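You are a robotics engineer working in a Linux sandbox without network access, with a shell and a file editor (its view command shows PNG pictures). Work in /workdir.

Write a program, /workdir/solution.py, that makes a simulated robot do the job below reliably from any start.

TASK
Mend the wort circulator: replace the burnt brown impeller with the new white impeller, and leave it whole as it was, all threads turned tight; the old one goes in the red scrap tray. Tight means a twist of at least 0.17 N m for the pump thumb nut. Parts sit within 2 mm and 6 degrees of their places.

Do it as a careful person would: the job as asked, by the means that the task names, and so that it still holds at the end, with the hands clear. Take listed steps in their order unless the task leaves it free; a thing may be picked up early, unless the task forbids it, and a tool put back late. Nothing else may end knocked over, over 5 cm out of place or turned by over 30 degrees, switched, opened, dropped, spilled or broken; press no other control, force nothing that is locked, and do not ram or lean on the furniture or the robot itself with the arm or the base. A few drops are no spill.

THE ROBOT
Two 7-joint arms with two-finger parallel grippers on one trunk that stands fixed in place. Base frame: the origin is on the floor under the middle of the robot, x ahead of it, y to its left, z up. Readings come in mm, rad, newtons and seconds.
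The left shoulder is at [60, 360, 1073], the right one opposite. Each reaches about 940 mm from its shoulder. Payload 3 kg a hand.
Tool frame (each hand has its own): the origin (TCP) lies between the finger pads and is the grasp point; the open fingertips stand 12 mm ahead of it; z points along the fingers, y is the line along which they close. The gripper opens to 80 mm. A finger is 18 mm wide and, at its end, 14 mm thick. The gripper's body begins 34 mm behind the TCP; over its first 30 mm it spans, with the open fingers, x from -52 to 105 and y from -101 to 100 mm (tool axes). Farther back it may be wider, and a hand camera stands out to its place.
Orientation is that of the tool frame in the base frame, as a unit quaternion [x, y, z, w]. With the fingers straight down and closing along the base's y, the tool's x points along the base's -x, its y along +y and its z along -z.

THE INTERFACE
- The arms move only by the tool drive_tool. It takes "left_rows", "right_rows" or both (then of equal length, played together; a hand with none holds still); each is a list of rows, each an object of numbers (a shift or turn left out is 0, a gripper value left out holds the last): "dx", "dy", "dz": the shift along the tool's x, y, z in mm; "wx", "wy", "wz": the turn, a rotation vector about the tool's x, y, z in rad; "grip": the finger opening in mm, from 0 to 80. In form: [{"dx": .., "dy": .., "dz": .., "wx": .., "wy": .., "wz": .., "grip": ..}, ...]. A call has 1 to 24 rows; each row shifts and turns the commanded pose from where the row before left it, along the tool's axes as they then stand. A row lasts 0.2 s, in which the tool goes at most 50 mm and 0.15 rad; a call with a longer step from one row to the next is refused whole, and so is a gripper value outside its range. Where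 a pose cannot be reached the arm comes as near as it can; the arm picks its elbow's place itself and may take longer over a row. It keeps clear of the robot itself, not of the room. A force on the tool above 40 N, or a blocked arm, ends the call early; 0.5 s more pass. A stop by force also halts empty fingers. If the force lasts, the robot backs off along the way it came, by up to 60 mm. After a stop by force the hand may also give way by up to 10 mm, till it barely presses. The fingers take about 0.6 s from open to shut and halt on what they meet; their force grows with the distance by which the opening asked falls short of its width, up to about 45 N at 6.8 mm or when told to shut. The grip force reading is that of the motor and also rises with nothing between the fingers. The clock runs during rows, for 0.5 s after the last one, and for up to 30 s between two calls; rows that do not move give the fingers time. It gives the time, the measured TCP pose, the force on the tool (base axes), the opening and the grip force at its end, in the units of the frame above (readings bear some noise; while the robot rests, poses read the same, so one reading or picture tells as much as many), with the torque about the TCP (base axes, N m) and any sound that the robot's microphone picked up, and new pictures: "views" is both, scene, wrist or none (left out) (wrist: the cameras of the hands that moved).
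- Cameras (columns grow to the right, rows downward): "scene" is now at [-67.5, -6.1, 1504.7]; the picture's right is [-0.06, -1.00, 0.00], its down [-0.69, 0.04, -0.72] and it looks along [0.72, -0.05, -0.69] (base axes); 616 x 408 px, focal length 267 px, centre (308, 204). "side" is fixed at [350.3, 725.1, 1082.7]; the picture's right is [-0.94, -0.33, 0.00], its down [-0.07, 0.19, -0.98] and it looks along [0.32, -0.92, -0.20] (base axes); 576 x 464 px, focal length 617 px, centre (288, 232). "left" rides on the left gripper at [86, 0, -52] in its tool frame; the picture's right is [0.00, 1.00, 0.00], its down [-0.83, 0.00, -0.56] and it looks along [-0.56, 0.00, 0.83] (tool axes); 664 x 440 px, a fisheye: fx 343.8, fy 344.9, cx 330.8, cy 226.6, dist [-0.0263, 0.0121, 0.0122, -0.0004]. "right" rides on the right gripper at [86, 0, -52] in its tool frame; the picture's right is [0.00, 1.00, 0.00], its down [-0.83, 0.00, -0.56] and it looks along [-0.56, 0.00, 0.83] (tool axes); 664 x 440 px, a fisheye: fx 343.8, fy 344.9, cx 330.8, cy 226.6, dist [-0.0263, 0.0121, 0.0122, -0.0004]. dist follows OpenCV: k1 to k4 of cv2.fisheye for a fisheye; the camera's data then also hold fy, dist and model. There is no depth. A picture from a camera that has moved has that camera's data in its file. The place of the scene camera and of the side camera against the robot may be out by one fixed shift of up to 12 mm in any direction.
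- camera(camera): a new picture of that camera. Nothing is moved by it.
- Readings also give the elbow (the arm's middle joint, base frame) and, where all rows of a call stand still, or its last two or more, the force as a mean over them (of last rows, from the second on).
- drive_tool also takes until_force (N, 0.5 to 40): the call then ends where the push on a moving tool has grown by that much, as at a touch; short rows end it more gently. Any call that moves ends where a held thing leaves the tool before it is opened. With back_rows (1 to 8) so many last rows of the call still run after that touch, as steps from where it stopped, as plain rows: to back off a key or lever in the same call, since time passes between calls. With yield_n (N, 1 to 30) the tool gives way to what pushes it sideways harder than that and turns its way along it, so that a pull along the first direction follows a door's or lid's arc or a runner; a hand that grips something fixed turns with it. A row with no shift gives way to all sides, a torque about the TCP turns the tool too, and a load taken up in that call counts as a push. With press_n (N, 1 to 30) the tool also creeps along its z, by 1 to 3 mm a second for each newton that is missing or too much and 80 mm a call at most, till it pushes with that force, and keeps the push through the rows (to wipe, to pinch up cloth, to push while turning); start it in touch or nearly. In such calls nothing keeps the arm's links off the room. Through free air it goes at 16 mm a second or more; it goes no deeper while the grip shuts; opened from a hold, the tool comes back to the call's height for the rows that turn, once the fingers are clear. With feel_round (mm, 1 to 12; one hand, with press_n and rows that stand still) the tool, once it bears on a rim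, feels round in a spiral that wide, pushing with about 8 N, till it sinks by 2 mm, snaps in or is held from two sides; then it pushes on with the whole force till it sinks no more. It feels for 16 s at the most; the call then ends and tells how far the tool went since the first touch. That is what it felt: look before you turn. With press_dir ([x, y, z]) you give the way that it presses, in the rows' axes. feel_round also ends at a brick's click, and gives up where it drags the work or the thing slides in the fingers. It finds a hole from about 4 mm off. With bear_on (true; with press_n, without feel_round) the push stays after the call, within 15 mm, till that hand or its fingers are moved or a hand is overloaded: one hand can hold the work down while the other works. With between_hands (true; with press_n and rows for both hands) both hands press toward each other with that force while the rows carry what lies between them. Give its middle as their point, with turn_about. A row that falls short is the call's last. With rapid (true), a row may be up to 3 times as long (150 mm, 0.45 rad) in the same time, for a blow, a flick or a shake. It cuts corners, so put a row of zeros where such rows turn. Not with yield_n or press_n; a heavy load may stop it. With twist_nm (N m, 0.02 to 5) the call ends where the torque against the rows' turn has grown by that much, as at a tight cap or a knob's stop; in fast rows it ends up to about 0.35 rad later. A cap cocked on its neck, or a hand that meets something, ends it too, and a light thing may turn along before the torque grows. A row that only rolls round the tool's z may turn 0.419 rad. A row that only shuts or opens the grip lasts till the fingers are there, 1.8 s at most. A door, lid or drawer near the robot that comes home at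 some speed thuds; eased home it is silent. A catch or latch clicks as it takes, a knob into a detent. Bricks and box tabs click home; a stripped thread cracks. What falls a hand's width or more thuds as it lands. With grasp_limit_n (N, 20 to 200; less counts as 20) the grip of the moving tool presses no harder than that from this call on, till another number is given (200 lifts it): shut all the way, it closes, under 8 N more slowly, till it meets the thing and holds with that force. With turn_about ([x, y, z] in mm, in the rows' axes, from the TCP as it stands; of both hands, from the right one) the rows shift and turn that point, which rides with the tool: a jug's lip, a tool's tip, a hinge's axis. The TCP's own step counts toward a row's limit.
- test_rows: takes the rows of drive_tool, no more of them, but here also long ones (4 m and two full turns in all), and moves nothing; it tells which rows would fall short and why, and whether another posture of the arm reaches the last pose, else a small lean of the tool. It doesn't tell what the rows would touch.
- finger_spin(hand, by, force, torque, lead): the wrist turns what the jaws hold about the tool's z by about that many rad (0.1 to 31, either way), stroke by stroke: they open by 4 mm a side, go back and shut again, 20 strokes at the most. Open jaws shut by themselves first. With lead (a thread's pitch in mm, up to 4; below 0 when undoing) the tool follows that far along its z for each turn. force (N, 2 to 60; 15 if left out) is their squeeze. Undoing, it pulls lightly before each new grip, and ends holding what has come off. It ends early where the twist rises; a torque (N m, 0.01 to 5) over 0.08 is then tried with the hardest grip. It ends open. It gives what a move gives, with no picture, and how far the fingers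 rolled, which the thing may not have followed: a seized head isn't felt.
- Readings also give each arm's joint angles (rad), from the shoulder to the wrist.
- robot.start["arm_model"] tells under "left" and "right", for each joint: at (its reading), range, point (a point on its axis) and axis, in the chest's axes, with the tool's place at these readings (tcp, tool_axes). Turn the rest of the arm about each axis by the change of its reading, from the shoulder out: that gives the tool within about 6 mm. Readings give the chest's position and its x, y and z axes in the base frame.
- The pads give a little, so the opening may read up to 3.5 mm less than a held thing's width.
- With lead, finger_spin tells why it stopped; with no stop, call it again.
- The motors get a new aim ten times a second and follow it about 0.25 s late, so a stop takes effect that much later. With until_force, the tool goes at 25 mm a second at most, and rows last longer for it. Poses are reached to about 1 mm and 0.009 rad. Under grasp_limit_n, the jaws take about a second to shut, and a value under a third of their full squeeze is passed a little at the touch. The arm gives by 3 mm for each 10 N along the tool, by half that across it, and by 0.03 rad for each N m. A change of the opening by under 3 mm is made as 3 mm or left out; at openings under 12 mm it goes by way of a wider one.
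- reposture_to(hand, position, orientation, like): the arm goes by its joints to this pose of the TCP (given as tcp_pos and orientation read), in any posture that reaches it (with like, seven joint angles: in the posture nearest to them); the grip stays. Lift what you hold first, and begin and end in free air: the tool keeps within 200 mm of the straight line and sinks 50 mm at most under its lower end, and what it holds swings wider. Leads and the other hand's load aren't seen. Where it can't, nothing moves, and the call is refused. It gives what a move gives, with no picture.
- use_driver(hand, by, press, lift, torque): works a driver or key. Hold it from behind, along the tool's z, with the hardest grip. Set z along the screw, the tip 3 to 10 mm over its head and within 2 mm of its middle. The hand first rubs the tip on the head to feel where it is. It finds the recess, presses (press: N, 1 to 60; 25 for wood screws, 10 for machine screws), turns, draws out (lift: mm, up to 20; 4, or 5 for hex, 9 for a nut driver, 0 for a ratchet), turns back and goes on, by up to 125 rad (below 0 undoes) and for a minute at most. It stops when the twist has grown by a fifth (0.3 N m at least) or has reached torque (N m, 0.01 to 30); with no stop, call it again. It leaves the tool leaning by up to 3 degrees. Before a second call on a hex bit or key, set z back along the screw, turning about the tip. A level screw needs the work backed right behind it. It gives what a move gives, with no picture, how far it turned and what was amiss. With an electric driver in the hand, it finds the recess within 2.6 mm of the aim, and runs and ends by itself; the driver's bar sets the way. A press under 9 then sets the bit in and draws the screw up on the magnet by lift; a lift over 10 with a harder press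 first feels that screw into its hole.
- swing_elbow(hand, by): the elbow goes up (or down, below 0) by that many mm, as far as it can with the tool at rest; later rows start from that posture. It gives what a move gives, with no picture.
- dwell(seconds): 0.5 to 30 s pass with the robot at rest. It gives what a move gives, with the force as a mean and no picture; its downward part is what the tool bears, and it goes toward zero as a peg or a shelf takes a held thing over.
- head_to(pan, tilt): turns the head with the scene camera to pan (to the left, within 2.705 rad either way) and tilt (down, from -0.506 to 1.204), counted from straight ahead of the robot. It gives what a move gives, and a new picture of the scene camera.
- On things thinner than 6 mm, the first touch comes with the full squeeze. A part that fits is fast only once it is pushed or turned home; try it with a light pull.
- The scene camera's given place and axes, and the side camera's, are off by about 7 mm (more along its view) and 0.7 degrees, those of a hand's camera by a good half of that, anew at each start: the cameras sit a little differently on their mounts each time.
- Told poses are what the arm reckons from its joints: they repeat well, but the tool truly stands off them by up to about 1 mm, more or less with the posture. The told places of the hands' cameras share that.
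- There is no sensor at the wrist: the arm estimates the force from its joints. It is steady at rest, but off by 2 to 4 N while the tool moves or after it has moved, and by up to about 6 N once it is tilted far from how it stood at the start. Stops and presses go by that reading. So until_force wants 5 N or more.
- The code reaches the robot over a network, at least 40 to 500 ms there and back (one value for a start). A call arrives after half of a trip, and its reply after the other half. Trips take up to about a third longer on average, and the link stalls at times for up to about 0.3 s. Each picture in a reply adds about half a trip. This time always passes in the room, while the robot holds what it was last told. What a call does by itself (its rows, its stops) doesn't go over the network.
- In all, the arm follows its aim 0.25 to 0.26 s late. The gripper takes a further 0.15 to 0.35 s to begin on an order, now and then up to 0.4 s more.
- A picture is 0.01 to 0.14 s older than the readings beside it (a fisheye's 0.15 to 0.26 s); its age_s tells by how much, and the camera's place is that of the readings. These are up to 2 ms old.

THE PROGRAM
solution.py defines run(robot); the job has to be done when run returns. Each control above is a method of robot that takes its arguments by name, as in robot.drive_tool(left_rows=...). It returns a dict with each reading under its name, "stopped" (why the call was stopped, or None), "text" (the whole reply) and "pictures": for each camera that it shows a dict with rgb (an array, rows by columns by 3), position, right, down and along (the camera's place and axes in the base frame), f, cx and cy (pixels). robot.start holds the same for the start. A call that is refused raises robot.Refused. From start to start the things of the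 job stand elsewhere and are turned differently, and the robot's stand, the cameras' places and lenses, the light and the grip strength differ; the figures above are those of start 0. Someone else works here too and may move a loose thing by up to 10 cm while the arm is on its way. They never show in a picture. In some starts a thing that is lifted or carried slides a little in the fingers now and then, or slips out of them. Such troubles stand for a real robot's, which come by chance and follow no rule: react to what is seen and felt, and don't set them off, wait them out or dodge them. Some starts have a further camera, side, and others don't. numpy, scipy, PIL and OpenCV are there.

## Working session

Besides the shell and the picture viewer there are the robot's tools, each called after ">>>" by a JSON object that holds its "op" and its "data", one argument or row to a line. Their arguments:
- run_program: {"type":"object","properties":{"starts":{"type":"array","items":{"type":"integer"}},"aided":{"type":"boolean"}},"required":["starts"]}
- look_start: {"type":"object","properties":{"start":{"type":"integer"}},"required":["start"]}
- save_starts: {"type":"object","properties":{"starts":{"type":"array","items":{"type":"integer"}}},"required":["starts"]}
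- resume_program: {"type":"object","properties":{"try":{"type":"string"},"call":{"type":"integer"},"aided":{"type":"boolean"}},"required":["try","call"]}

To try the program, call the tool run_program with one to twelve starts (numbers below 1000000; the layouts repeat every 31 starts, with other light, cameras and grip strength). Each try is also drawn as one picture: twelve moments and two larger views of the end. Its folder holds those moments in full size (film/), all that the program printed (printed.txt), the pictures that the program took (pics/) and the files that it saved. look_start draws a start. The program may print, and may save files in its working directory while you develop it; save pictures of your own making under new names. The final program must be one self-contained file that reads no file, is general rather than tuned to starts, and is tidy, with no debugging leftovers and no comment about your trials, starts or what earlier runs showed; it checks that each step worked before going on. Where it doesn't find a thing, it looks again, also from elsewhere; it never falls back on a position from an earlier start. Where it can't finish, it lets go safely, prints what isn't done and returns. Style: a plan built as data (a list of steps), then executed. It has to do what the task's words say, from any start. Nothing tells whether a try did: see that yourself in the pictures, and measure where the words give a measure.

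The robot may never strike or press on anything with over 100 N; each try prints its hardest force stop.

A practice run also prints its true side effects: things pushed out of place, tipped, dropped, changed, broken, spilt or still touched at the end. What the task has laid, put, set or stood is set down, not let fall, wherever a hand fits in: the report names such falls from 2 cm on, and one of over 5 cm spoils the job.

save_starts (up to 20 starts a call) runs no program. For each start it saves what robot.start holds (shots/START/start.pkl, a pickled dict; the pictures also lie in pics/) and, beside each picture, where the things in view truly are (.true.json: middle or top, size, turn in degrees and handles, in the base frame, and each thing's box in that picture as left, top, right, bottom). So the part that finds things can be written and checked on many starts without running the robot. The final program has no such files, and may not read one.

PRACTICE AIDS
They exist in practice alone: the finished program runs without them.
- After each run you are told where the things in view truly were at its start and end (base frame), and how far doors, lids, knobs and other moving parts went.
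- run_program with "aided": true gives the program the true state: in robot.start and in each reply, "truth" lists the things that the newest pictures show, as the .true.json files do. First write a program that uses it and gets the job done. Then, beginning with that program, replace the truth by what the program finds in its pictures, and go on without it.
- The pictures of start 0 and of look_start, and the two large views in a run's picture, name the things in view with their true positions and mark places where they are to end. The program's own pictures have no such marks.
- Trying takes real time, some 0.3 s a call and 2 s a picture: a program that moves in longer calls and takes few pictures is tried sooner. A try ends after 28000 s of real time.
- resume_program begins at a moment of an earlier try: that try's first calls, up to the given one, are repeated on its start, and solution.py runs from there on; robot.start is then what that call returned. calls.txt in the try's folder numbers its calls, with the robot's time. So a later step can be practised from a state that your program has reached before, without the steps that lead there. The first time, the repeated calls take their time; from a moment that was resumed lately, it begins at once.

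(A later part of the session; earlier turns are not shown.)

```bash
cd /workdir; mkdir -p dev; cat > dev/summ.py <<'E'
import json,glob,pickle
for s in range(40):
    d=pickle.load(open(f'shots/{s}/start.pkl','rb'))
    th={}
    for f in glob.glob(f'shots/{s}/pics/*.true.json'):
        for t in json.load(open(f))['things']:
            if 'centre' in t: th[(t['name'],tuple(t['centre']))]=t
    print(s, list(d['pictures']), 'L',d['left_tcp_pos'],'R',d['right_tcp_pos'],'chest',d['chest position'],d['head pan, tilt'])
    for k,t in sorted(th.items()):
        print('    ',t['name'],t['centre'],t['size'],t['yaw'],t['foot_top_z'])
E
python3 dev/summ.py
```

```text
0 ['scene', 'right', 'left', 'side'] L [515.6, 260.7, 1130.9] R [482.2, -191.1, 1043.9] chest [0.0, 0.1, 1073.1] [-0.063, 0.766]
     pump thumb nut [695.0, -52.0, 825.0] [24.0, 24.0, 16.0] -90.0 [817.0, 833.0]
     pump thumb nut [695.0, 52.0, 825.0] [24.0, 24.0, 16.0] -90.0 [817.0, 833.0]
     red scrap tray [658.0, 152.0, 760.0] [110.0, 130.0, 30.0] -3.0 [745.0, 775.0]
     steel pump head [681.0, 0.0, 837.0] [130.0, 100.0, 52.0] -90.0 [811.0, 863.0]
     white impeller [676.0, -152.0, 773.0] [53.0, 50.0, 56.0] 129.0 [745.0, 801.0]
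1 ['scene', 'right', 'left', 'side'] L [680.9, 138.8, 1059.3] R [498.0, -359.2, 1076.1] chest [-0.1, -0.0, 1073.1] [-0.072, 0.744]
     clamp carton [890.0, 200.0, 760.0] [70.0, 45.0, 30.0] -96.0 [745.0, 775.0]
     cleaning powder tub [980.0, 45.0, 782.0] [68.0, 68.0, 75.0] -90.0 [745.0, 820.0]
     grease tin [975.0, 210.0, 762.0] [56.0, 56.0, 34.0] -90.0 [745.0, 779.0]
     pump thumb nut [695.0, -152.0, 825.0] [24.0, 24.0, 16.0] -90.0 [817.0, 833.0]
     pump thumb nut [695.0, -48.0, 825.0] [24.0, 24.0, 16.0] -90.0 [817.0, 833.0]
     red scrap tray [722.0, 80.0, 760.0] [110.0, 130.0, 30.0] -132.0 [745.0, 775.0]
     seal pot [990.0, 130.0, 767.0] [48.0, 48.0, 45.0] -90.0 [745.0, 790.0]
     steel pump head [681.0, -100.0, 837.0] [130.0, 100.0, 52.0] -90.0 [811.0, 863.0]
     washer carton [905.0, 115.0, 756.0] [55.0, 40.0, 22.0] -82.0 [745.0, 767.0]
     white impeller [668.0, -240.0, 773.0] [53.0, 50.0, 56.0] -69.0 [745.0, 801.0]
2 ['scene', 'right', 'left', 'side'] L [577.9, 232.3, 1146.2] R [546.8, -318.4, 1047.4] chest [-0.1, 0.0, 1072.9] [0.072, 0.791]
     leaflet [914.0, -271.0, 878.0] [420.0, 193.0, 265.0] -94.0 [745.0, 1010.0]
     pump thumb nut [695.0, -102.0, 825.0] [24.0, 24.0, 16.0] -90.0 [817.0, 833.0]
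     pump thumb nut [695.0, 2.0, 825.0] [24.0, 24.0, 16.0] -90.0 [817.0, 833.0]
     red scrap tray [637.0, 127.0, 760.0] [110.0, 130.0, 30.0] -96.0 [745.0, 775.0]
     steel pump head [681.0, -50.0, 837.0] [130.0, 100.0, 52.0] -90.0 [811.0, 863.0]
     white impeller [658.0, -180.0, 773.0] [53.0, 50.0, 56.0] -92.0 [745.0, 801.0]
3 ['scene', 'right', 'left', 'side'] L [666.2, 211.9, 1122.3] R [589.8, -281.8, 1064.9] chest [-0.1, 0.2, 1072.9] [-0.051, 0.71]
     leaflet [941.0, -202.0, 878.0] [420.0, 193.0, 265.0] -97.0 [745.0, 1010.0]
     pump thumb nut [745.0, -52.0, 825.0] [24.0, 24.0, 16.0] -90.0 [817.0, 833.0]
     pump thumb nut [745.0, 52.0, 825.0] [24.0, 24.0, 16.0] -90.0 [817.0, 833.0]
     red scrap tray [807.0, 148.0, 760.0] [110.0, 130.0, 30.0] -125.0 [745.0, 775.0]
     steel pump head [731.0, 0.0, 837.0] [130.0, 100.0, 52.0] -90.0 [811.0, 863.0]
     white impeller [686.0, -221.0, 773.0] [53.0, 50.0, 56.0] -169.0 [745.0, 801.0]
4 ['scene', 'right', 'left', 'side'] L [465.6, 218.0, 1112.0] R [549.7, -258.8, 1093.7] chest [0.2, -0.2, 1073.1] [-0.11, 0.749]
     leaflet [900.0, -232.0, 878.0] [420.0, 193.0, 265.0] -90.0 [745.0, 1010.0]
     pump thumb nut [695.0, -52.0, 825.0] [24.0, 24.0, 16.0] -90.0 [817.0, 833.0]
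     pump thumb nut [695.0, 52.0, 825.0] [24.0, 24.0, 16.0] -90.0 [817.0, 833.0]
     steel pump head [681.0, 0.0, 837.0] [130.0, 100.0, 52.0] -90.0 [811.0, 863.0]
     white impeller [710.0, -309.0, 773.0] [53.0, 50.0, 56.0] -109.0 [745.0, 801.0]
5 ['scene', 'right', 'left', 'side'] L [484.5, -34.9, 1130.9] R [378.9, -444.3, 1146.9] chest [-0.1, 0.1, 1073.0] [-0.401, 0.808]
     pump thumb nut [490.0, -493.0, 825.0] [24.0, 24.0, 16.0] -135.0 [817.0, 833.0]
     pump thumb nut [564.0, -419.0, 825.0] [24.0, 24.0, 16.0] -135.0 [817.0, 833.0]
     steel pump head [517.0, -446.0, 837.0] [130.0, 100.0, 52.0] -135.0 [811.0, 863.0]
     white impeller [543.0, -557.0, 773.0] [53.0, 50.0, 56.0] -73.0 [745.0, 801.0]
6 ['scene', 'right', 'left', 'side'] L [573.5, 154.1, 1135.4] R [485.2, -215.9, 1127.0] chest [-0.0, 0.0, 1073.2] [0.026, 0.756]
     pump thumb nut [695.0, -102.0, 825.0] [24.0, 24.0, 16.0] -90.0 [817.0, 833.0]
     pump thumb nut [695.0, 2.0, 825.0] [24.0, 24.0, 16.0] -90.0 [817.0, 833.0]
     red scrap tray [772.0, 153.0, 760.0] [110.0, 130.0, 30.0] -104.0 [745.0, 775.0]
     steel pump head [681.0, -50.0, 837.0] [130.0, 100.0, 52.0] -90.0 [811.0, 863.0]
     white impeller [667.0, -198.0, 773.0] [53.0, 50.0, 56.0] -87.0 [745.0, 801.0]
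7 ['scene', 'right', 'left', 'side'] L [586.9, 307.8, 1066.9] R [522.6, -142.6, 1111.4] chest [0.0, 0.1, 1072.9] [0.049, 0.785]
     clamp carton [890.0, 300.0, 760.0] [70.0, 45.0, 30.0] -96.0 [745.0, 775.0]
     pump thumb nut [695.0, -52.0, 825.0] [24.0, 24.0, 16.0] -90.0 [817.0, 833.0]
     pump thumb nut [695.0, 52.0, 825.0] [24.0, 24.0, 16.0] -90.0 [817.0, 833.0]
     red scrap tray [696.0, 214.0, 760.0] [110.0, 130.0, 30.0] -117.0 [745.0, 775.0]
     steel pump head [681.0, 0.0, 837.0] [130.0, 100.0, 52.0] -90.0 [811.0, 863.0]
     white impeller [592.0, 12.0, 773.0] [53.0, 50.0, 56.0] -33.0 [745.0, 801.0]
8 ['scene', 'right', 'left', 'side'] L [602.1, 225.3, 1109.8] R [477.8, -207.9, 1147.7] chest [-0.1, -0.3, 1073.0] [-0.028, 0.707]
     pump thumb nut [745.0, -52.0, 825.0] [24.0, 24.0, 16.0] -90.0 [817.0, 833.0]
     pump thumb nut [745.0, 52.0, 825.0] [24.0, 24.0, 16.0] -90.0 [817.0, 833.0]
     red scrap tray [744.0, 245.0, 760.0] [110.0, 130.0, 30.0] -76.0 [745.0, 775.0]
     steel pump head [731.0, 0.0, 837.0] [130.0, 100.0, 52.0] -90.0 [811.0, 863.0]
     white impeller [764.0, -324.0, 773.0] [53.0, 50.0, 56.0] -120.0 [745.0, 801.0]
9 ['scene', 'right', 'left', 'side'] L [592.2, 278.6, 1098.1] R [611.9, -209.6, 1125.8] chest [-0.1, -0.1, 1073.1] [-0.005, 0.791]
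     leaflet [862.0, -242.0, 878.0] [420.0, 193.0, 265.0] -91.0 [745.0, 1010.0]
     pump thumb nut [695.0, -52.0, 825.0] [24.0, 24.0, 16.0] -90.0 [817.0, 833.0]
     pump thumb nut [695.0, 52.0, 825.0] [24.0, 24.0, 16.0] -90.0 [817.0, 833.0]
     red scrap tray [726.0, 163.0, 760.0] [110.0, 130.0, 30.0] 168.0 [745.0, 775.0]
     steel pump head [681.0, 0.0, 837.0] [130.0, 100.0, 52.0] -90.0 [811.0, 863.0]
     white impeller [579.0, -50.0, 773.0] [53.0, 50.0, 56.0] -157.0 [745.0, 801.0]
10 ['scene', 'right', 'left', 'side'] L [668.2, 115.8, 1130.0] R [549.3, -380.6, 1093.8] chest [-0.2, 0.1, 1073.0] [-0.136, 0.712]
     pump thumb nut [745.0, -152.0, 825.0] [24.0, 24.0, 16.0] -90.0 [817.0, 833.0]
     pump thumb nut [745.0, -48.0, 825.0] [24.0, 24.0, 16.0] -90.0 [817.0, 833.0]
     red scrap tray [814.0, 107.0, 760.0] [110.0, 130.0, 30.0] -82.0 [745.0, 775.0]
     steel pump head [731.0, -100.0, 837.0] [130.0, 100.0, 52.0] -90.0 [811.0, 863.0]
     white impeller [656.0, -315.0, 773.0] [53.0, 50.0, 56.0] 62.0 [745.0, 801.0]
11 ['scene', 'right', 'left', 'side'] L [560.7, 160.1, 1049.9] R [523.6, -349.9, 1132.6] chest [0.0, 0.1, 1073.0] [-0.026, 0.784]
     clamp carton [890.0, 200.0, 760.0] [70.0, 45.0, 30.0] -96.0 [745.0, 775.0]
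     pump thumb nut [695.0, -152.0, 825.0] [24.0, 24.0, 16.0] -90.0 [817.0, 833.0]
     pump thumb nut [695.0, -48.0, 825.0] [24.0, 24.0, 16.0] -90.0 [817.0, 833.0]
     red scrap tray [627.0, 91.0, 760.0] [110.0, 130.0, 30.0] -65.0 [745.0, 775.0]
     steel pump head [681.0, -100.0, 837.0] [130.0, 100.0, 52.0] -90.0 [811.0, 863.0]
     white impeller [622.0, -232.0, 773.0] [53.0, 50.0, 56.0] -154.0 [745.0, 801.0]
12 ['scene', 'right', 'left', 'side'] L [629.2, 205.4, 1070.6] R [637.0, -262.0, 1106.0] chest [0.1, -0.1, 1072.9] [0.049, 0.752]
     clamp carton [940.0, 300.0, 760.0] [70.0, 45.0, 30.0] -96.0 [745.0, 775.0]
     leaflet [963.0, -224.0, 878.0] [420.0, 193.0, 265.0] -90.0 [745.0, 1010.0]
     pump thumb nut [745.0, -52.0, 825.0] [24.0, 24.0, 16.0] -90.0 [817.0, 833.0]
     pump thumb nut [745.0, 52.0, 825.0] [24.0, 24.0, 16.0] -90.0 [817.0, 833.0]
     red scrap tray [657.0, 260.0, 760.0] [110.0, 130.0, 30.0] -96.0 [745.0, 775.0]
     steel pump head [731.0, 0.0, 837.0] [130.0, 100.0, 52.0] -90.0 [811.0, 863.0]
     white impeller [704.0, -321.0, 773.0] [53.0, 50.0, 56.0] -152.0 [745.0, 801.0]
13 ['scene', 'right', 'left', 'side'] L [511.5, 204.4, 1120.9] R [508.7, -181.0, 1117.8] chest [-0.1, 0.1, 1073.0] [-0.14, 0.766]
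     pump thumb nut [745.0, -52.0, 825.0] [24.0, 24.0, 16.0] -90.0 [817.0, 833.0]
     pump thumb nut [745.0, 52.0, 825.0] [24.0, 24.0, 16.0] -90.0 [817.0, 833.0]
     steel pump head [731.0, 0.0, 837.0] [130.0, 100.0, 52.0] -90.0 [811.0, 863.0]
     white impeller [768.0, -247.0, 773.0] [53.0, 50.0, 56.0] 116.0 [745.0, 801.0]
14 ['scene', 'right', 'left', 'side'] L [644.1, 127.6, 1107.2] R [444.3, -341.2, 1123.4] chest [-0.1, -0.0, 1073.0] [-0.251, 0.833]
     clamp carton [890.0, 200.0, 760.0] [70.0, 45.0, 30.0] -96.0 [745.0, 775.0]
     pump thumb nut [695.0, -152.0, 825.0] [24.0, 24.0, 16.0] -90.0 [817.0, 833.0]
     pump thumb nut [695.0, -48.0, 825.0] [24.0, 24.0, 16.0] -90.0 [817.0, 833.0]
     red scrap tray [632.0, 68.0, 760.0] [110.0, 130.0, 30.0] -63.0 [745.0, 775.0]
     steel pump head [681.0, -100.0, 837.0] [130.0, 100.0, 52.0] -90.0 [811.0, 863.0]
     washer carton [905.0, 115.0, 756.0] [55.0, 40.0, 22.0] -82.0 [745.0, 767.0]
     white impeller [719.0, -413.0, 773.0] [53.0, 50.0, 56.0] 19.0 [745.0, 801.0]
15 ['scene', 'right', 'left', 'side'] L [404.9, -64.0, 1059.2] R [377.1, -441.2, 1100.5] chest [0.0, 0.0, 1073.0] [-0.646, 0.803]
     leaflet [517.0, -754.0, 878.0] [420.0, 193.0, 265.0] -133.0 [745.0, 1010.0]
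     pump thumb nut [490.0, -493.0, 825.0] [24.0, 24.0, 16.0] -135.0 [817.0, 833.0]
     pump thumb nut [564.0, -419.0, 825.0] [24.0, 24.0, 16.0] -135.0 [817.0, 833.0]
     steel pump head [517.0, -446.0, 837.0] [130.0, 100.0, 52.0] -135.0 [811.0, 863.0]
     white impeller [352.0, -530.0, 773.0] [53.0, 50.0, 56.0] 13.0 [745.0, 801.0]
16 ['scene', 'right', 'left', 'side'] L [475.9, -93.4, 1113.3] R [448.2, -498.5, 1070.6] chest [-0.1, 0.1, 1073.2] [-0.487, 0.801]
     leaflet [557.0, -709.0, 878.0] [420.0, 193.0, 265.0] -130.0 [745.0, 1010.0]
     pump thumb nut [525.0, -458.0, 825.0] [24.0, 24.0, 16.0] -135.0 [817.0, 833.0]
     pump thumb nut [599.0, -384.0, 825.0] [24.0, 24.0, 16.0] -135.0 [817.0, 833.0]
     steel pump head [552.0, -411.0, 837.0] [130.0, 100.0, 52.0] -135.0 [811.0, 863.0]
     white impeller [344.0, -514.0, 773.0] [53.0, 50.0, 56.0] -102.0 [745.0, 801.0]
17 ['scene', 'right', 'left', 'side'] L [470.7, 249.5, 1072.7] R [459.7, -238.1, 1100.5] chest [0.1, 0.0, 1072.9] [0.04, 0.651]
     pump thumb nut [745.0, -52.0, 825.0] [24.0, 24.0, 16.0] -90.0 [817.0, 833.0]
     pump thumb nut [745.0, 52.0, 825.0] [24.0, 24.0, 16.0] -90.0 [817.0, 833.0]
     red scrap tray [702.0, 191.0, 760.0] [110.0, 130.0, 30.0] -94.0 [745.0, 775.0]
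     steel pump head [731.0, 0.0, 837.0] [130.0, 100.0, 52.0] -90.0 [811.0, 863.0]
     white impeller [689.0, -185.0, 773.0] [53.0, 50.0, 56.0] 12.0 [745.0, 801.0]
18 ['scene', 'right', 'left', 'side'] L [622.8, 314.2, 1050.0] R [617.5, -200.9, 1139.7] chest [0.0, -0.0, 1072.9] [-0.024, 0.752]
     clamp carton [940.0, 300.0, 760.0] [70.0, 45.0, 30.0] -96.0 [745.0, 775.0]
     pump thumb nut [745.0, -52.0, 825.0] [24.0, 24.0, 16.0] -90.0 [817.0, 833.0]
     pump thumb nut [745.0, 52.0, 825.0] [24.0, 24.0, 16.0] -90.0 [817.0, 833.0]
     red scrap tray [722.0, 221.0, 760.0] [110.0, 130.0, 30.0] -84.0 [745.0, 775.0]
     steel pump head [731.0, 0.0, 837.0] [130.0, 100.0, 52.0] -90.0 [811.0, 863.0]
     white impeller [771.0, -153.0, 773.0] [53.0, 50.0, 56.0] -59.0 [745.0, 801.0]
19 ['scene', 'right', 'left', 'side'] L [591.5, 280.3, 1130.3] R [505.1, -118.9, 1054.8] chest [0.1, -0.1, 1072.9] [0.079, 0.759]
     pump thumb nut [695.0, -52.0, 825.0] [24.0, 24.0, 16.0] -90.0 [817.0, 833.0]
     pump thumb nut [695.0, 52.0, 825.0] [24.0, 24.0, 16.0] -90.0 [817.0, 833.0]
     red scrap tray [717.0, 271.0, 760.0] [110.0, 130.0, 30.0] -94.0 [745.0, 775.0]
     steel pump head [681.0, 0.0, 837.0] [130.0, 100.0, 52.0] -90.0 [811.0, 863.0]
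     white impeller [694.0, 140.0, 773.0] [53.0, 50.0, 56.0] 2.0 [745.0, 801.0]
20 ['scene', 'right', 'left', 'side'] L [683.7, 133.8, 1091.7] R [493.6, -268.7, 1120.1] chest [0.1, 0.1, 1073.1] [-0.131, 0.803]
     clamp carton [890.0, 200.0, 760.0] [70.0, 45.0, 30.0] -96.0 [745.0, 775.0]
     cleaning powder tub [980.0, 45.0, 782.0] [68.0, 68.0, 75.0] -90.0 [745.0, 820.0]
     grease tin [975.0, 210.0, 762.0] [56.0, 56.0, 34.0] -90.0 [745.0, 779.0]
     pump thumb nut [695.0, -152.0, 825.0] [24.0, 24.0, 16.0] -90.0 [817.0, 833.0]
     pump thumb nut [695.0, -48.0, 825.0] [24.0, 24.0, 16.0] -90.0 [817.0, 833.0]
     red scrap tray [633.0, 163.0, 760.0] [110.0, 130.0, 30.0] -103.0 [745.0, 775.0]
     seal pot [990.0, 130.0, 767.0] [48.0, 48.0, 45.0] -90.0 [745.0, 790.0]
     steel pump head [681.0, -100.0, 837.0] [130.0, 100.0, 52.0] -90.0 [811.0, 863.0]
     washer carton [905.0, 115.0, 756.0] [55.0, 40.0, 22.0] -82.0 [745.0, 767.0]
     white impeller [713.0, -295.0, 773.0] [53.0, 50.0, 56.0] -141.0 [745.0, 801.0]
21 ['scene', 'right', 'left', 'side'] L [570.0, 263.8, 1122.4] R [640.1, -224.0, 1046.4] chest [0.1, -0.0, 1072.8] [0.045, 0.745]
     leaflet [881.0, -231.0, 878.0] [420.0, 193.0, 265.0] -95.0 [745.0, 1010.0]
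     pump thumb nut [695.0, -52.0, 825.0] [24.0, 24.0, 16.0] -90.0 [817.0, 833.0]
     pump thumb nut [695.0, 52.0, 825.0] [24.0, 24.0, 16.0] -90.0 [817.0, 833.0]
     red scrap tray [725.0, 221.0, 760.0] [110.0, 130.0, 30.0] -125.0 [745.0, 775.0]
     steel pump head [681.0, 0.0, 837.0] [130.0, 100.0, 52.0] -90.0 [811.0, 863.0]
     white impeller [717.0, -118.0, 773.0] [53.0, 50.0, 56.0] -178.0 [745.0, 801.0]
22 ['scene', 'right', 'left', 'side'] L [521.1, 141.8, 1101.6] R [545.3, -345.7, 1047.2] chest [0.0, 0.1, 1073.1] [-0.07, 0.74]
     leaflet [919.0, -330.0, 878.0] [420.0, 193.0, 265.0] -88.0 [745.0, 1010.0]
     pump thumb nut [695.0, -152.0, 825.0] [24.0, 24.0, 16.0] -90.0 [817.0, 833.0]
     pump thumb nut [695.0, -48.0, 825.0] [24.0, 24.0, 16.0] -90.0 [817.0, 833.0]
     red scrap tray [765.0, 137.0, 760.0] [110.0, 130.0, 30.0] -95.0 [745.0, 775.0]
     steel pump head [681.0, -100.0, 837.0] [130.0, 100.0, 52.0] -90.0 [811.0, 863.0]
     white impeller [704.0, -277.0, 773.0] [53.0, 50.0, 56.0] 15.0 [745.0, 801.0]
23 ['scene', 'right', 'left', 'side'] L [604.4, 279.1, 1060.7] R [602.6, -287.7, 1124.4] chest [0.1, -0.1, 1073.0] [0.068, 0.738]
     clamp carton [890.0, 300.0, 760.0] [70.0, 45.0, 30.0] -96.0 [745.0, 775.0]
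     leaflet [913.0, -233.0, 878.0] [420.0, 193.0, 265.0] -85.0 [745.0, 1010.0]
     pump thumb nut [695.0, -52.0, 825.0] [24.0, 24.0, 16.0] -90.0 [817.0, 833.0]
     pump thumb nut [695.0, 52.0, 825.0] [24.0, 24.0, 16.0] -90.0 [817.0, 833.0]
     red scrap tray [733.0, 270.0, 760.0] [110.0, 130.0, 30.0] -92.0 [745.0, 775.0]
     steel pump head [681.0, 0.0, 837.0] [130.0, 100.0, 52.0] -90.0 [811.0, 863.0]
     washer carton [905.0, 215.0, 756.0] [55.0, 40.0, 22.0] -82.0 [745.0, 767.0]
     white impeller [666.0, -133.0, 773.0] [53.0, 50.0, 56.0] -69.0 [745.0, 801.0]
24 ['scene', 'right', 'left', 'side'] L [636.3, 192.4, 1074.3] R [445.1, -265.7, 1104.3] chest [0.2, 0.1, 1072.9] [-0.11, 0.77]
     clamp carton [890.0, 200.0, 760.0] [70.0, 45.0, 30.0] -96.0 [745.0, 775.0]
     pump thumb nut [695.0, -152.0, 825.0] [24.0, 24.0, 16.0] -90.0 [817.0, 833.0]
     pump thumb nut [695.0, -48.0, 825.0] [24.0, 24.0, 16.0] -90.0 [817.0, 833.0]
     red scrap tray [676.0, 61.0, 760.0] [110.0, 130.0, 30.0] -76.0 [745.0, 775.0]
     steel pump head [681.0, -100.0, 837.0] [130.0, 100.0, 52.0] -90.0 [811.0, 863.0]
     washer carton [905.0, 115.0, 756.0] [55.0, 40.0, 22.0] -82.0 [745.0, 767.0]
     white impeller [565.0, -328.0, 773.0] [53.0, 50.0, 56.0] 92.0 [745.0, 801.0]
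25 ['scene', 'right', 'left', 'side'] L [564.6, 263.0, 1139.8] R [538.0, -195.2, 1140.1] chest [0.0, -0.1, 1073.0] [0.044, 0.74]
     pump thumb nut [745.0, -52.0, 825.0] [24.0, 24.0, 16.0] -90.0 [817.0, 833.0]
     pump thumb nut [745.0, 52.0, 825.0] [24.0, 24.0, 16.0] -90.0 [817.0, 833.0]
     red scrap tray [699.0, 143.0, 760.0] [110.0, 130.0, 30.0] 26.0 [745.0, 775.0]
     steel pump head [731.0, 0.0, 837.0] [130.0, 100.0, 52.0] -90.0 [811.0, 863.0]
     white impeller [694.0, -177.0, 773.0] [53.0, 50.0, 56.0] 22.0 [745.0, 801.0]
26 ['scene', 'right', 'left', 'side'] L [491.2, 197.4, 1083.9] R [489.6, -203.1, 1068.0] chest [-0.0, -0.0, 1073.1] [0.131, 0.744]
     pump thumb nut [695.0, -52.0, 825.0] [24.0, 24.0, 16.0] -90.0 [817.0, 833.0]
     pump thumb nut [695.0, 52.0, 825.0] [24.0, 24.0, 16.0] -90.0 [817.0, 833.0]
     red scrap tray [743.0, 251.0, 760.0] [110.0, 130.0, 30.0] -73.0 [745.0, 775.0]
     steel pump head [681.0, 0.0, 837.0] [130.0, 100.0, 52.0] -90.0 [811.0, 863.0]
     white impeller [741.0, 118.0, 773.0] [53.0, 50.0, 56.0] 54.0 [745.0, 801.0]
27 ['scene', 'right', 'left', 'side'] L [527.6, -17.5, 1111.2] R [393.8, -567.7, 1045.3] chest [0.1, 0.1, 1073.1] [-0.433, 0.799]
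     leaflet [560.0, -711.0, 878.0] [420.0, 193.0, 265.0] -132.0 [745.0, 1010.0]
     pump thumb nut [525.0, -457.0, 825.0] [24.0, 24.0, 16.0] -135.0 [817.0, 833.0]
     pump thumb nut [599.0, -384.0, 825.0] [24.0, 24.0, 16.0] -135.0 [817.0, 833.0]
     red scrap tray [685.0, -232.0, 760.0] [110.0, 130.0, 30.0] -115.0 [745.0, 775.0]
     steel pump head [552.0, -411.0, 837.0] [130.0, 100.0, 52.0] -135.0 [811.0, 863.0]
     white impeller [456.0, -348.0, 773.0] [53.0, 50.0, 56.0] 149.0 [745.0, 801.0]
28 ['scene', 'right', 'left', 'side'] L [514.4, 155.6, 1124.6] R [532.3, -305.6, 1048.6] chest [0.1, 0.1, 1073.0] [0.103, 0.761]
     pump thumb nut [745.0, -102.0, 825.0] [24.0, 24.0, 16.0] -90.0 [817.0, 833.0]
     pump thumb nut [745.0, 2.0, 825.0] [24.0, 24.0, 16.0] -90.0 [817.0, 833.0]
     red scrap tray [746.0, 163.0, 760.0] [110.0, 130.0, 30.0] -117.0 [745.0, 775.0]
     steel pump head [731.0, -50.0, 837.0] [130.0, 100.0, 52.0] -90.0 [811.0, 863.0]
     white impeller [756.0, -185.0, 773.0] [53.0, 50.0, 56.0] -152.0 [745.0, 801.0]
29 ['scene', 'right', 'left', 'side'] L [648.8, 202.2, 1081.6] R [605.0, -309.4, 1109.3] chest [0.0, 0.2, 1073.0] [0.033, 0.709]
     pump thumb nut [795.0, -152.0, 825.0] [24.0, 24.0, 16.0] -90.0 [817.0, 833.0]
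     pump thumb nut [795.0, -48.0, 825.0] [24.0, 24.0, 16.0] -90.0 [817.0, 833.0]
     red scrap tray [849.0, 153.0, 760.0] [110.0, 130.0, 30.0] -105.0 [745.0, 775.0]
     steel pump head [781.0, -100.0, 837.0] [130.0, 100.0, 52.0] -90.0 [811.0, 863.0]
     white impeller [817.0, -274.0, 773.0] [53.0, 50.0, 56.0] 48.0 [745.0, 801.0]
30 ['scene', 'right', 'left', 'side'] L [628.1, 141.2, 1069.6] R [463.4, -267.2, 1133.7] chest [-0.0, 0.0, 1072.9] [-0.014, 0.756]
     pump thumb nut [745.0, -102.0, 825.0] [24.0, 24.0, 16.0] -90.0 [817.0, 833.0]
     pump thumb nut [745.0, 2.0, 825.0] [24.0, 24.0, 16.0] -90.0 [817.0, 833.0]
     red scrap tray [745.0, 123.0, 760.0] [110.0, 130.0, 30.0] -97.0 [745.0, 775.0]
     steel pump head [731.0, -50.0, 837.0] [130.0, 100.0, 52.0] -90.0 [811.0, 863.0]
     white impeller [640.0, -291.0, 773.0] [53.0, 50.0, 56.0] -81.0 [745.0, 801.0]
31 ['scene', 'right', 'left', 'side'] L [576.4, 199.4, 1061.6] R [509.3, -273.8, 1119.4] chest [0.1, -0.2, 1073.0] [0.122, 0.82]
     clamp carton [890.0, 300.0, 760.0] [70.0, 45.0, 30.0] -96.0 [745.0, 775.0]
     pump thumb nut [695.0, -52.0, 825.0] [24.0, 24.0, 16.0] -90.0 [817.0, 833.0]
     pump thumb nut [695.0, 52.0, 825.0] [24.0, 24.0, 16.0] -90.0 [817.0, 833.0]
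     red scrap tray [658.0, 152.0, 760.0] [110.0, 130.0, 30.0] -3.0 [745.0, 775.0]
     steel pump head [681.0, 0.0, 837.0] [130.0, 100.0, 52.0] -90.0 [811.0, 863.0]
     washer carton [905.0, 215.0, 756.0] [55.0, 40.0, 22.0] -82.0 [745.0, 767.0]
     white impeller [676.0, -152.0, 773.0] [53.0, 50.0, 56.0] 129.0 [745.0, 801.0]
32 ['scene', 'right', 'left', 'side'] L [538.6, 196.4, 1073.7] R [559.6, -278.1, 1085.6] chest [-0.1, 0.1, 1073.0] [-0.171, 0.78]
     leaflet [884.0, -308.0, 878.0] [420.0, 193.0, 265.0] -95.0 [745.0, 1010.0]
     pump thumb nut [695.0, -152.0, 825.0] [24.0, 24.0, 16.0] -90.0 [817.0, 833.0]
     pump thumb nut [695.0, -48.0, 825.0] [24.0, 24.0, 16.0] -90.0 [817.0, 833.0]
     red scrap tray [722.0, 80.0, 760.0] [110.0, 130.0, 30.0] -132.0 [745.0, 775.0]
     steel pump head [681.0, -100.0, 837.0] [130.0, 100.0, 52.0] -90.0 [811.0, 863.0]
     white impeller [668.0, -240.0, 773.0] [53.0, 50.0, 56.0] -69.0 [745.0, 801.0]
33 ['scene', 'right', 'left', 'side'] L [563.1, 195.7, 1060.2] R [612.8, -263.1, 1055.1] chest [-0.1, -0.1, 1072.8] [0.068, 0.785]
     clamp carton [890.0, 250.0, 760.0] [70.0, 45.0, 30.0] -96.0 [745.0, 775.0]
     leaflet [914.0, -271.0, 878.0] [420.0, 193.0, 265.0] -94.0 [745.0, 1010.0]
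     pump thumb nut [695.0, -102.0, 825.0] [24.0, 24.0, 16.0] -90.0 [817.0, 833.0]
     pump thumb nut [695.0, 2.0, 825.0] [24.0, 24.0, 16.0] -90.0 [817.0, 833.0]
     red scrap tray [637.0, 127.0, 760.0] [110.0, 130.0, 30.0] -96.0 [745.0, 775.0]
     steel pump head [681.0, -50.0, 837.0] [130.0, 100.0, 52.0] -90.0 [811.0, 863.0]
     white impeller [658.0, -180.0, 773.0] [53.0, 50.0, 56.0] -92.0 [745.0, 801.0]
34 ['scene', 'right', 'left', 'side'] L [565.5, 193.3, 1143.1] R [549.7, -236.7, 1079.4] chest [0.0, -0.1, 1073.0] [-0.009, 0.726]
     pump thumb nut [745.0, -52.0, 825.0] [24.0, 24.0, 16.0] -90.0 [817.0, 833.0]
     pump thumb nut [745.0, 52.0, 825.0] [24.0, 24.0, 16.0] -90.0 [817.0, 833.0]
     steel pump head [731.0, 0.0, 837.0] [130.0, 100.0, 52.0] -90.0 [811.0, 863.0]
     white impeller [686.0, -222.0, 773.0] [53.0, 50.0, 56.0] -169.0 [745.0, 801.0]
35 ['scene', 'right', 'left', 'side'] L [624.4, 240.9, 1067.4] R [654.6, -242.9, 1047.3] chest [-0.0, 0.1, 1073.0] [-0.012, 0.759]
     clamp carton [890.0, 300.0, 760.0] [70.0, 45.0, 30.0] -96.0 [745.0, 775.0]
     leaflet [900.0, -232.0, 878.0] [420.0, 193.0, 265.0] -90.0 [745.0, 1010.0]
     pump thumb nut [695.0, -52.0, 825.0] [24.0, 24.0, 16.0] -90.0 [817.0, 833.0]
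     pump thumb nut [695.0, 52.0, 825.0] [24.0, 24.0, 16.0] -90.0 [817.0, 833.0]
     red scrap tray [749.0, 156.0, 760.0] [110.0, 130.0, 30.0] -99.0 [745.0, 775.0]
     steel pump head [681.0, 0.0, 837.0] [130.0, 100.0, 52.0] -90.0 [811.0, 863.0]
     washer carton [905.0, 215.0, 756.0] [55.0, 40.0, 22.0] -82.0 [745.0, 767.0]
     white impeller [710.0, -310.0, 773.0] [53.0, 50.0, 56.0] -109.0 [745.0, 801.0]
36 ['scene', 'right', 'left', 'side'] L [575.6, -106.6, 1053.7] R [356.2, -458.8, 1106.0] chest [0.1, -0.0, 1073.1] [-0.478, 0.777]
     leaflet [533.0, -773.0, 878.0] [420.0, 193.0, 265.0] -135.0 [745.0, 1010.0]
     pump thumb nut [490.0, -493.0, 825.0] [24.0, 24.0, 16.0] -135.0 [817.0, 833.0]
     pump thumb nut [564.0, -419.0, 825.0] [24.0, 24.0, 16.0] -135.0 [817.0, 833.0]
     red scrap tray [589.0, -285.0, 760.0] [110.0, 130.0, 30.0] -109.0 [745.0, 775.0]
     steel pump head [517.0, -446.0, 837.0] [130.0, 100.0, 52.0] -135.0 [811.0, 863.0]
     white impeller [543.0, -557.0, 773.0] [53.0, 50.0, 56.0] -73.0 [745.0, 801.0]
37 ['scene', 'right', 'left', 'side'] L [625.3, 210.1, 1060.5] R [482.6, -283.1, 1050.1] chest [-0.2, -0.1, 1073.0] [-0.047, 0.744]
     clamp carton [890.0, 250.0, 760.0] [70.0, 45.0, 30.0] -96.0 [745.0, 775.0]
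     pump thumb nut [695.0, -102.0, 825.0] [24.0, 24.0, 16.0] -90.0 [817.0, 833.0]
     pump thumb nut [695.0, 2.0, 825.0] [24.0, 24.0, 16.0] -90.0 [817.0, 833.0]
     red scrap tray [772.0, 153.0, 760.0] [110.0, 130.0, 30.0] -104.0 [745.0, 775.0]
     steel pump head [681.0, -50.0, 837.0] [130.0, 100.0, 52.0] -90.0 [811.0, 863.0]
     washer carton [905.0, 165.0, 756.0] [55.0, 40.0, 22.0] -82.0 [745.0, 767.0]
     white impeller [667.0, -198.0, 773.0] [53.0, 50.0, 56.0] -87.0 [745.0, 801.0]
38 ['scene', 'right', 'left', 'side'] L [496.8, 191.1, 1055.9] R [514.0, -207.3, 1047.7] chest [0.1, -0.2, 1073.1] [0.194, 0.794]
     pump thumb nut [695.0, -52.0, 825.0] [24.0, 24.0, 16.0] -90.0 [817.0, 833.0]
     pump thumb nut [695.0, 52.0, 825.0] [24.0, 24.0, 16.0] -90.0 [817.0, 833.0]
     red scrap tray [696.0, 214.0, 760.0] [110.0, 130.0, 30.0] -117.0 [745.0, 775.0]
     steel pump head [681.0, 0.0, 837.0] [130.0, 100.0, 52.0] -90.0 [811.0, 863.0]
     white impeller [592.0, 12.0, 773.0] [53.0, 50.0, 56.0] -33.0 [745.0, 801.0]
39 ['scene', 'right', 'left', 'side'] L [559.9, 192.7, 1124.8] R [541.9, -262.5, 1087.9] chest [0.1, -0.1, 1073.0] [-0.08, 0.745]
     pump thumb nut [745.0, -52.0, 825.0] [24.0, 24.0, 16.0] -90.0 [817.0, 833.0]
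     pump thumb nut [745.0, 52.0, 825.0] [24.0, 24.0, 16.0] -90.0 [817.0, 833.0]
     red scrap tray [744.0, 245.0, 760.0] [110.0, 130.0, 30.0] -76.0 [745.0, 775.0]
     steel pump head [731.0, 0.0, 837.0] [130.0, 100.0, 52.0] -90.0 [811.0, 863.0]
     white impeller [764.0, -323.0, 773.0] [53.0, 50.0, 56.0] -120.0 [745.0, 801.0]
```

```bash
cd /workdir; python3 -c "
import pickle,cv2,numpy as np
d=pickle.load(open('shots/0/start.pkl','rb'))
a=d['pictures']['side']['rgb'][130:460,60:330]
cv2.imwrite('dev/a.png',cv2.resize(a[:,:,::-1],None,fx=4,fy=4,interpolation=cv2.INTER_CUBIC))
a=d['pictures']['right']['rgb'][200:440,160:620][::-1,::-1]
cv2.imwrite('dev/b.png',cv2.resize(a[:,:,::-1],None,fx=3,fy=3,interpolation=cv2.INTER_CUBIC))
"
```

```text
(no output)
```

View /workdir/dev/a.png

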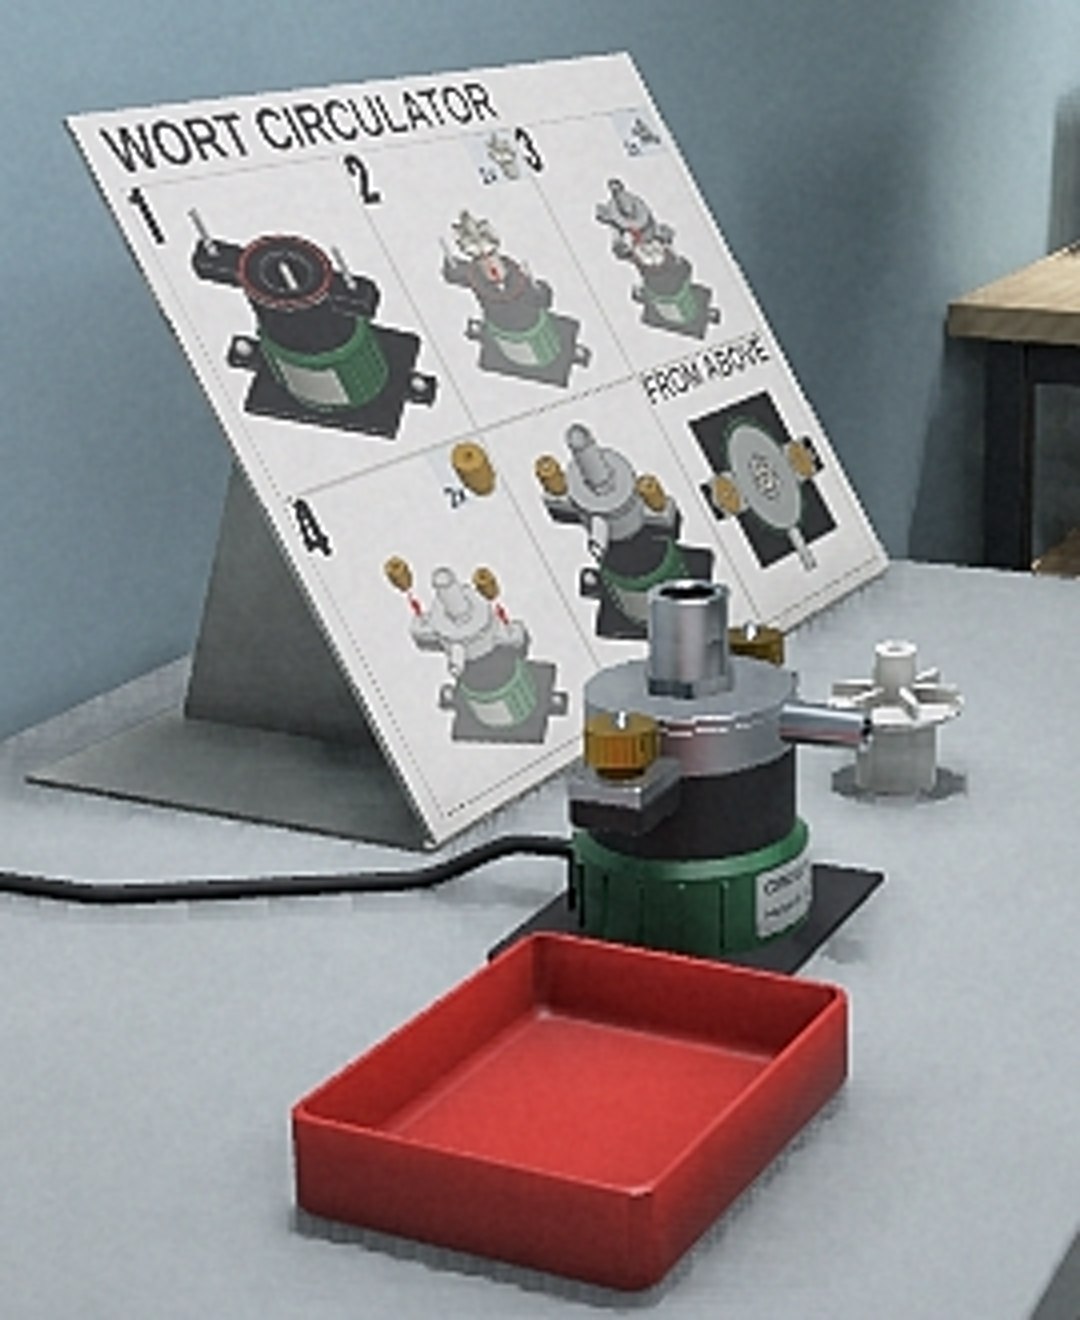

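View /workdir/dev/b.png

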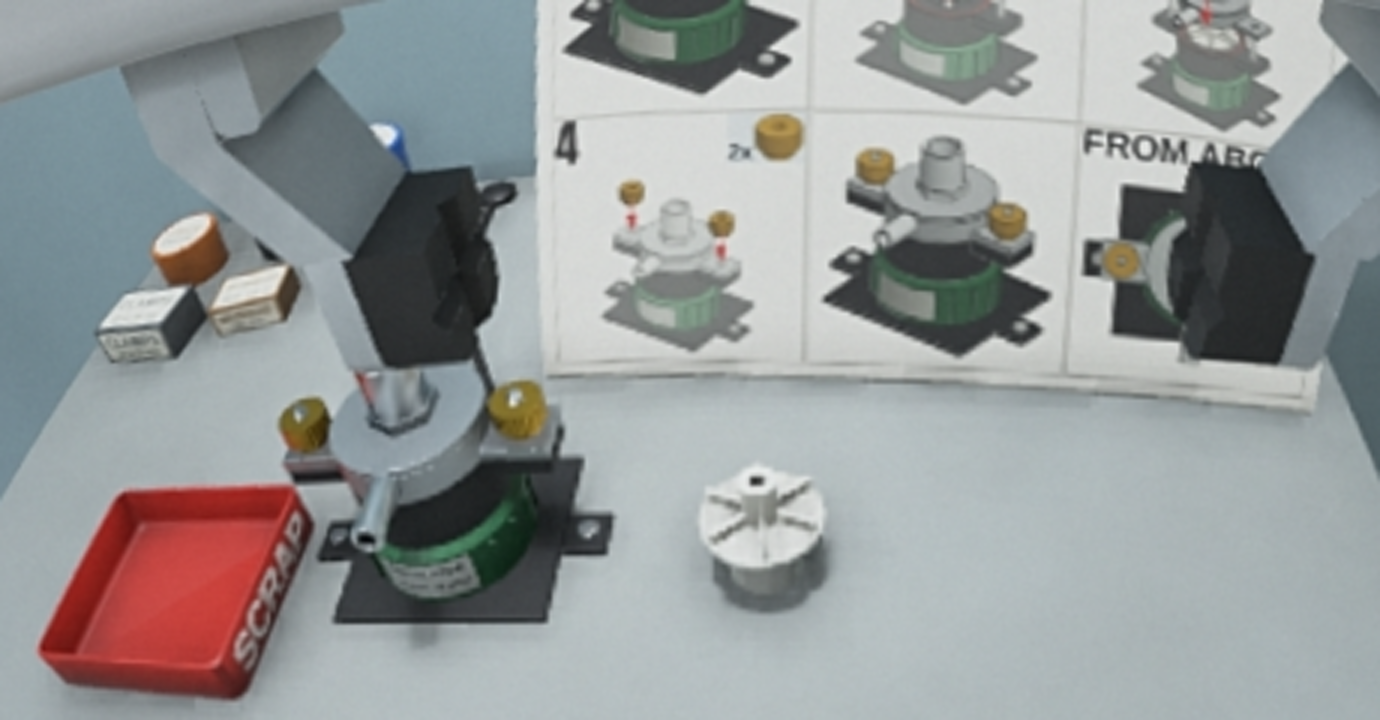

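```bash
cd /workdir; cat > dev/mont.py <<'E'
import pickle,cv2,numpy as np,sys
cam=sys.argv[1]; ids=[int(a) for a in sys.argv[2:]]
ims=[]
for s in ids:
    d=pickle.load(open(f'shots/{s}/start.pkl','rb'))
    a=d['pictures'][cam]['rgb'][:,:,::-1].copy()
    cv2.putText(a,str(s),(10,30),0,1,(0,255,255),2)
    ims.append(a)
while len(ims)%3: ims.append(ims[0]*0)
cv2.imwrite('dev/m_%s.png'%cam,np.vstack([np.hstack(ims[i:i+3]) for i in range(0,len(ims),3)]))
E
python3 dev/mont.py scene 1 3 5 7 9 13 15 16 19 26 27 29; python3 dev/mont.py right 1 3 5 7 9 13 15 16 19 26 27 29
```

```text
(no output)
```

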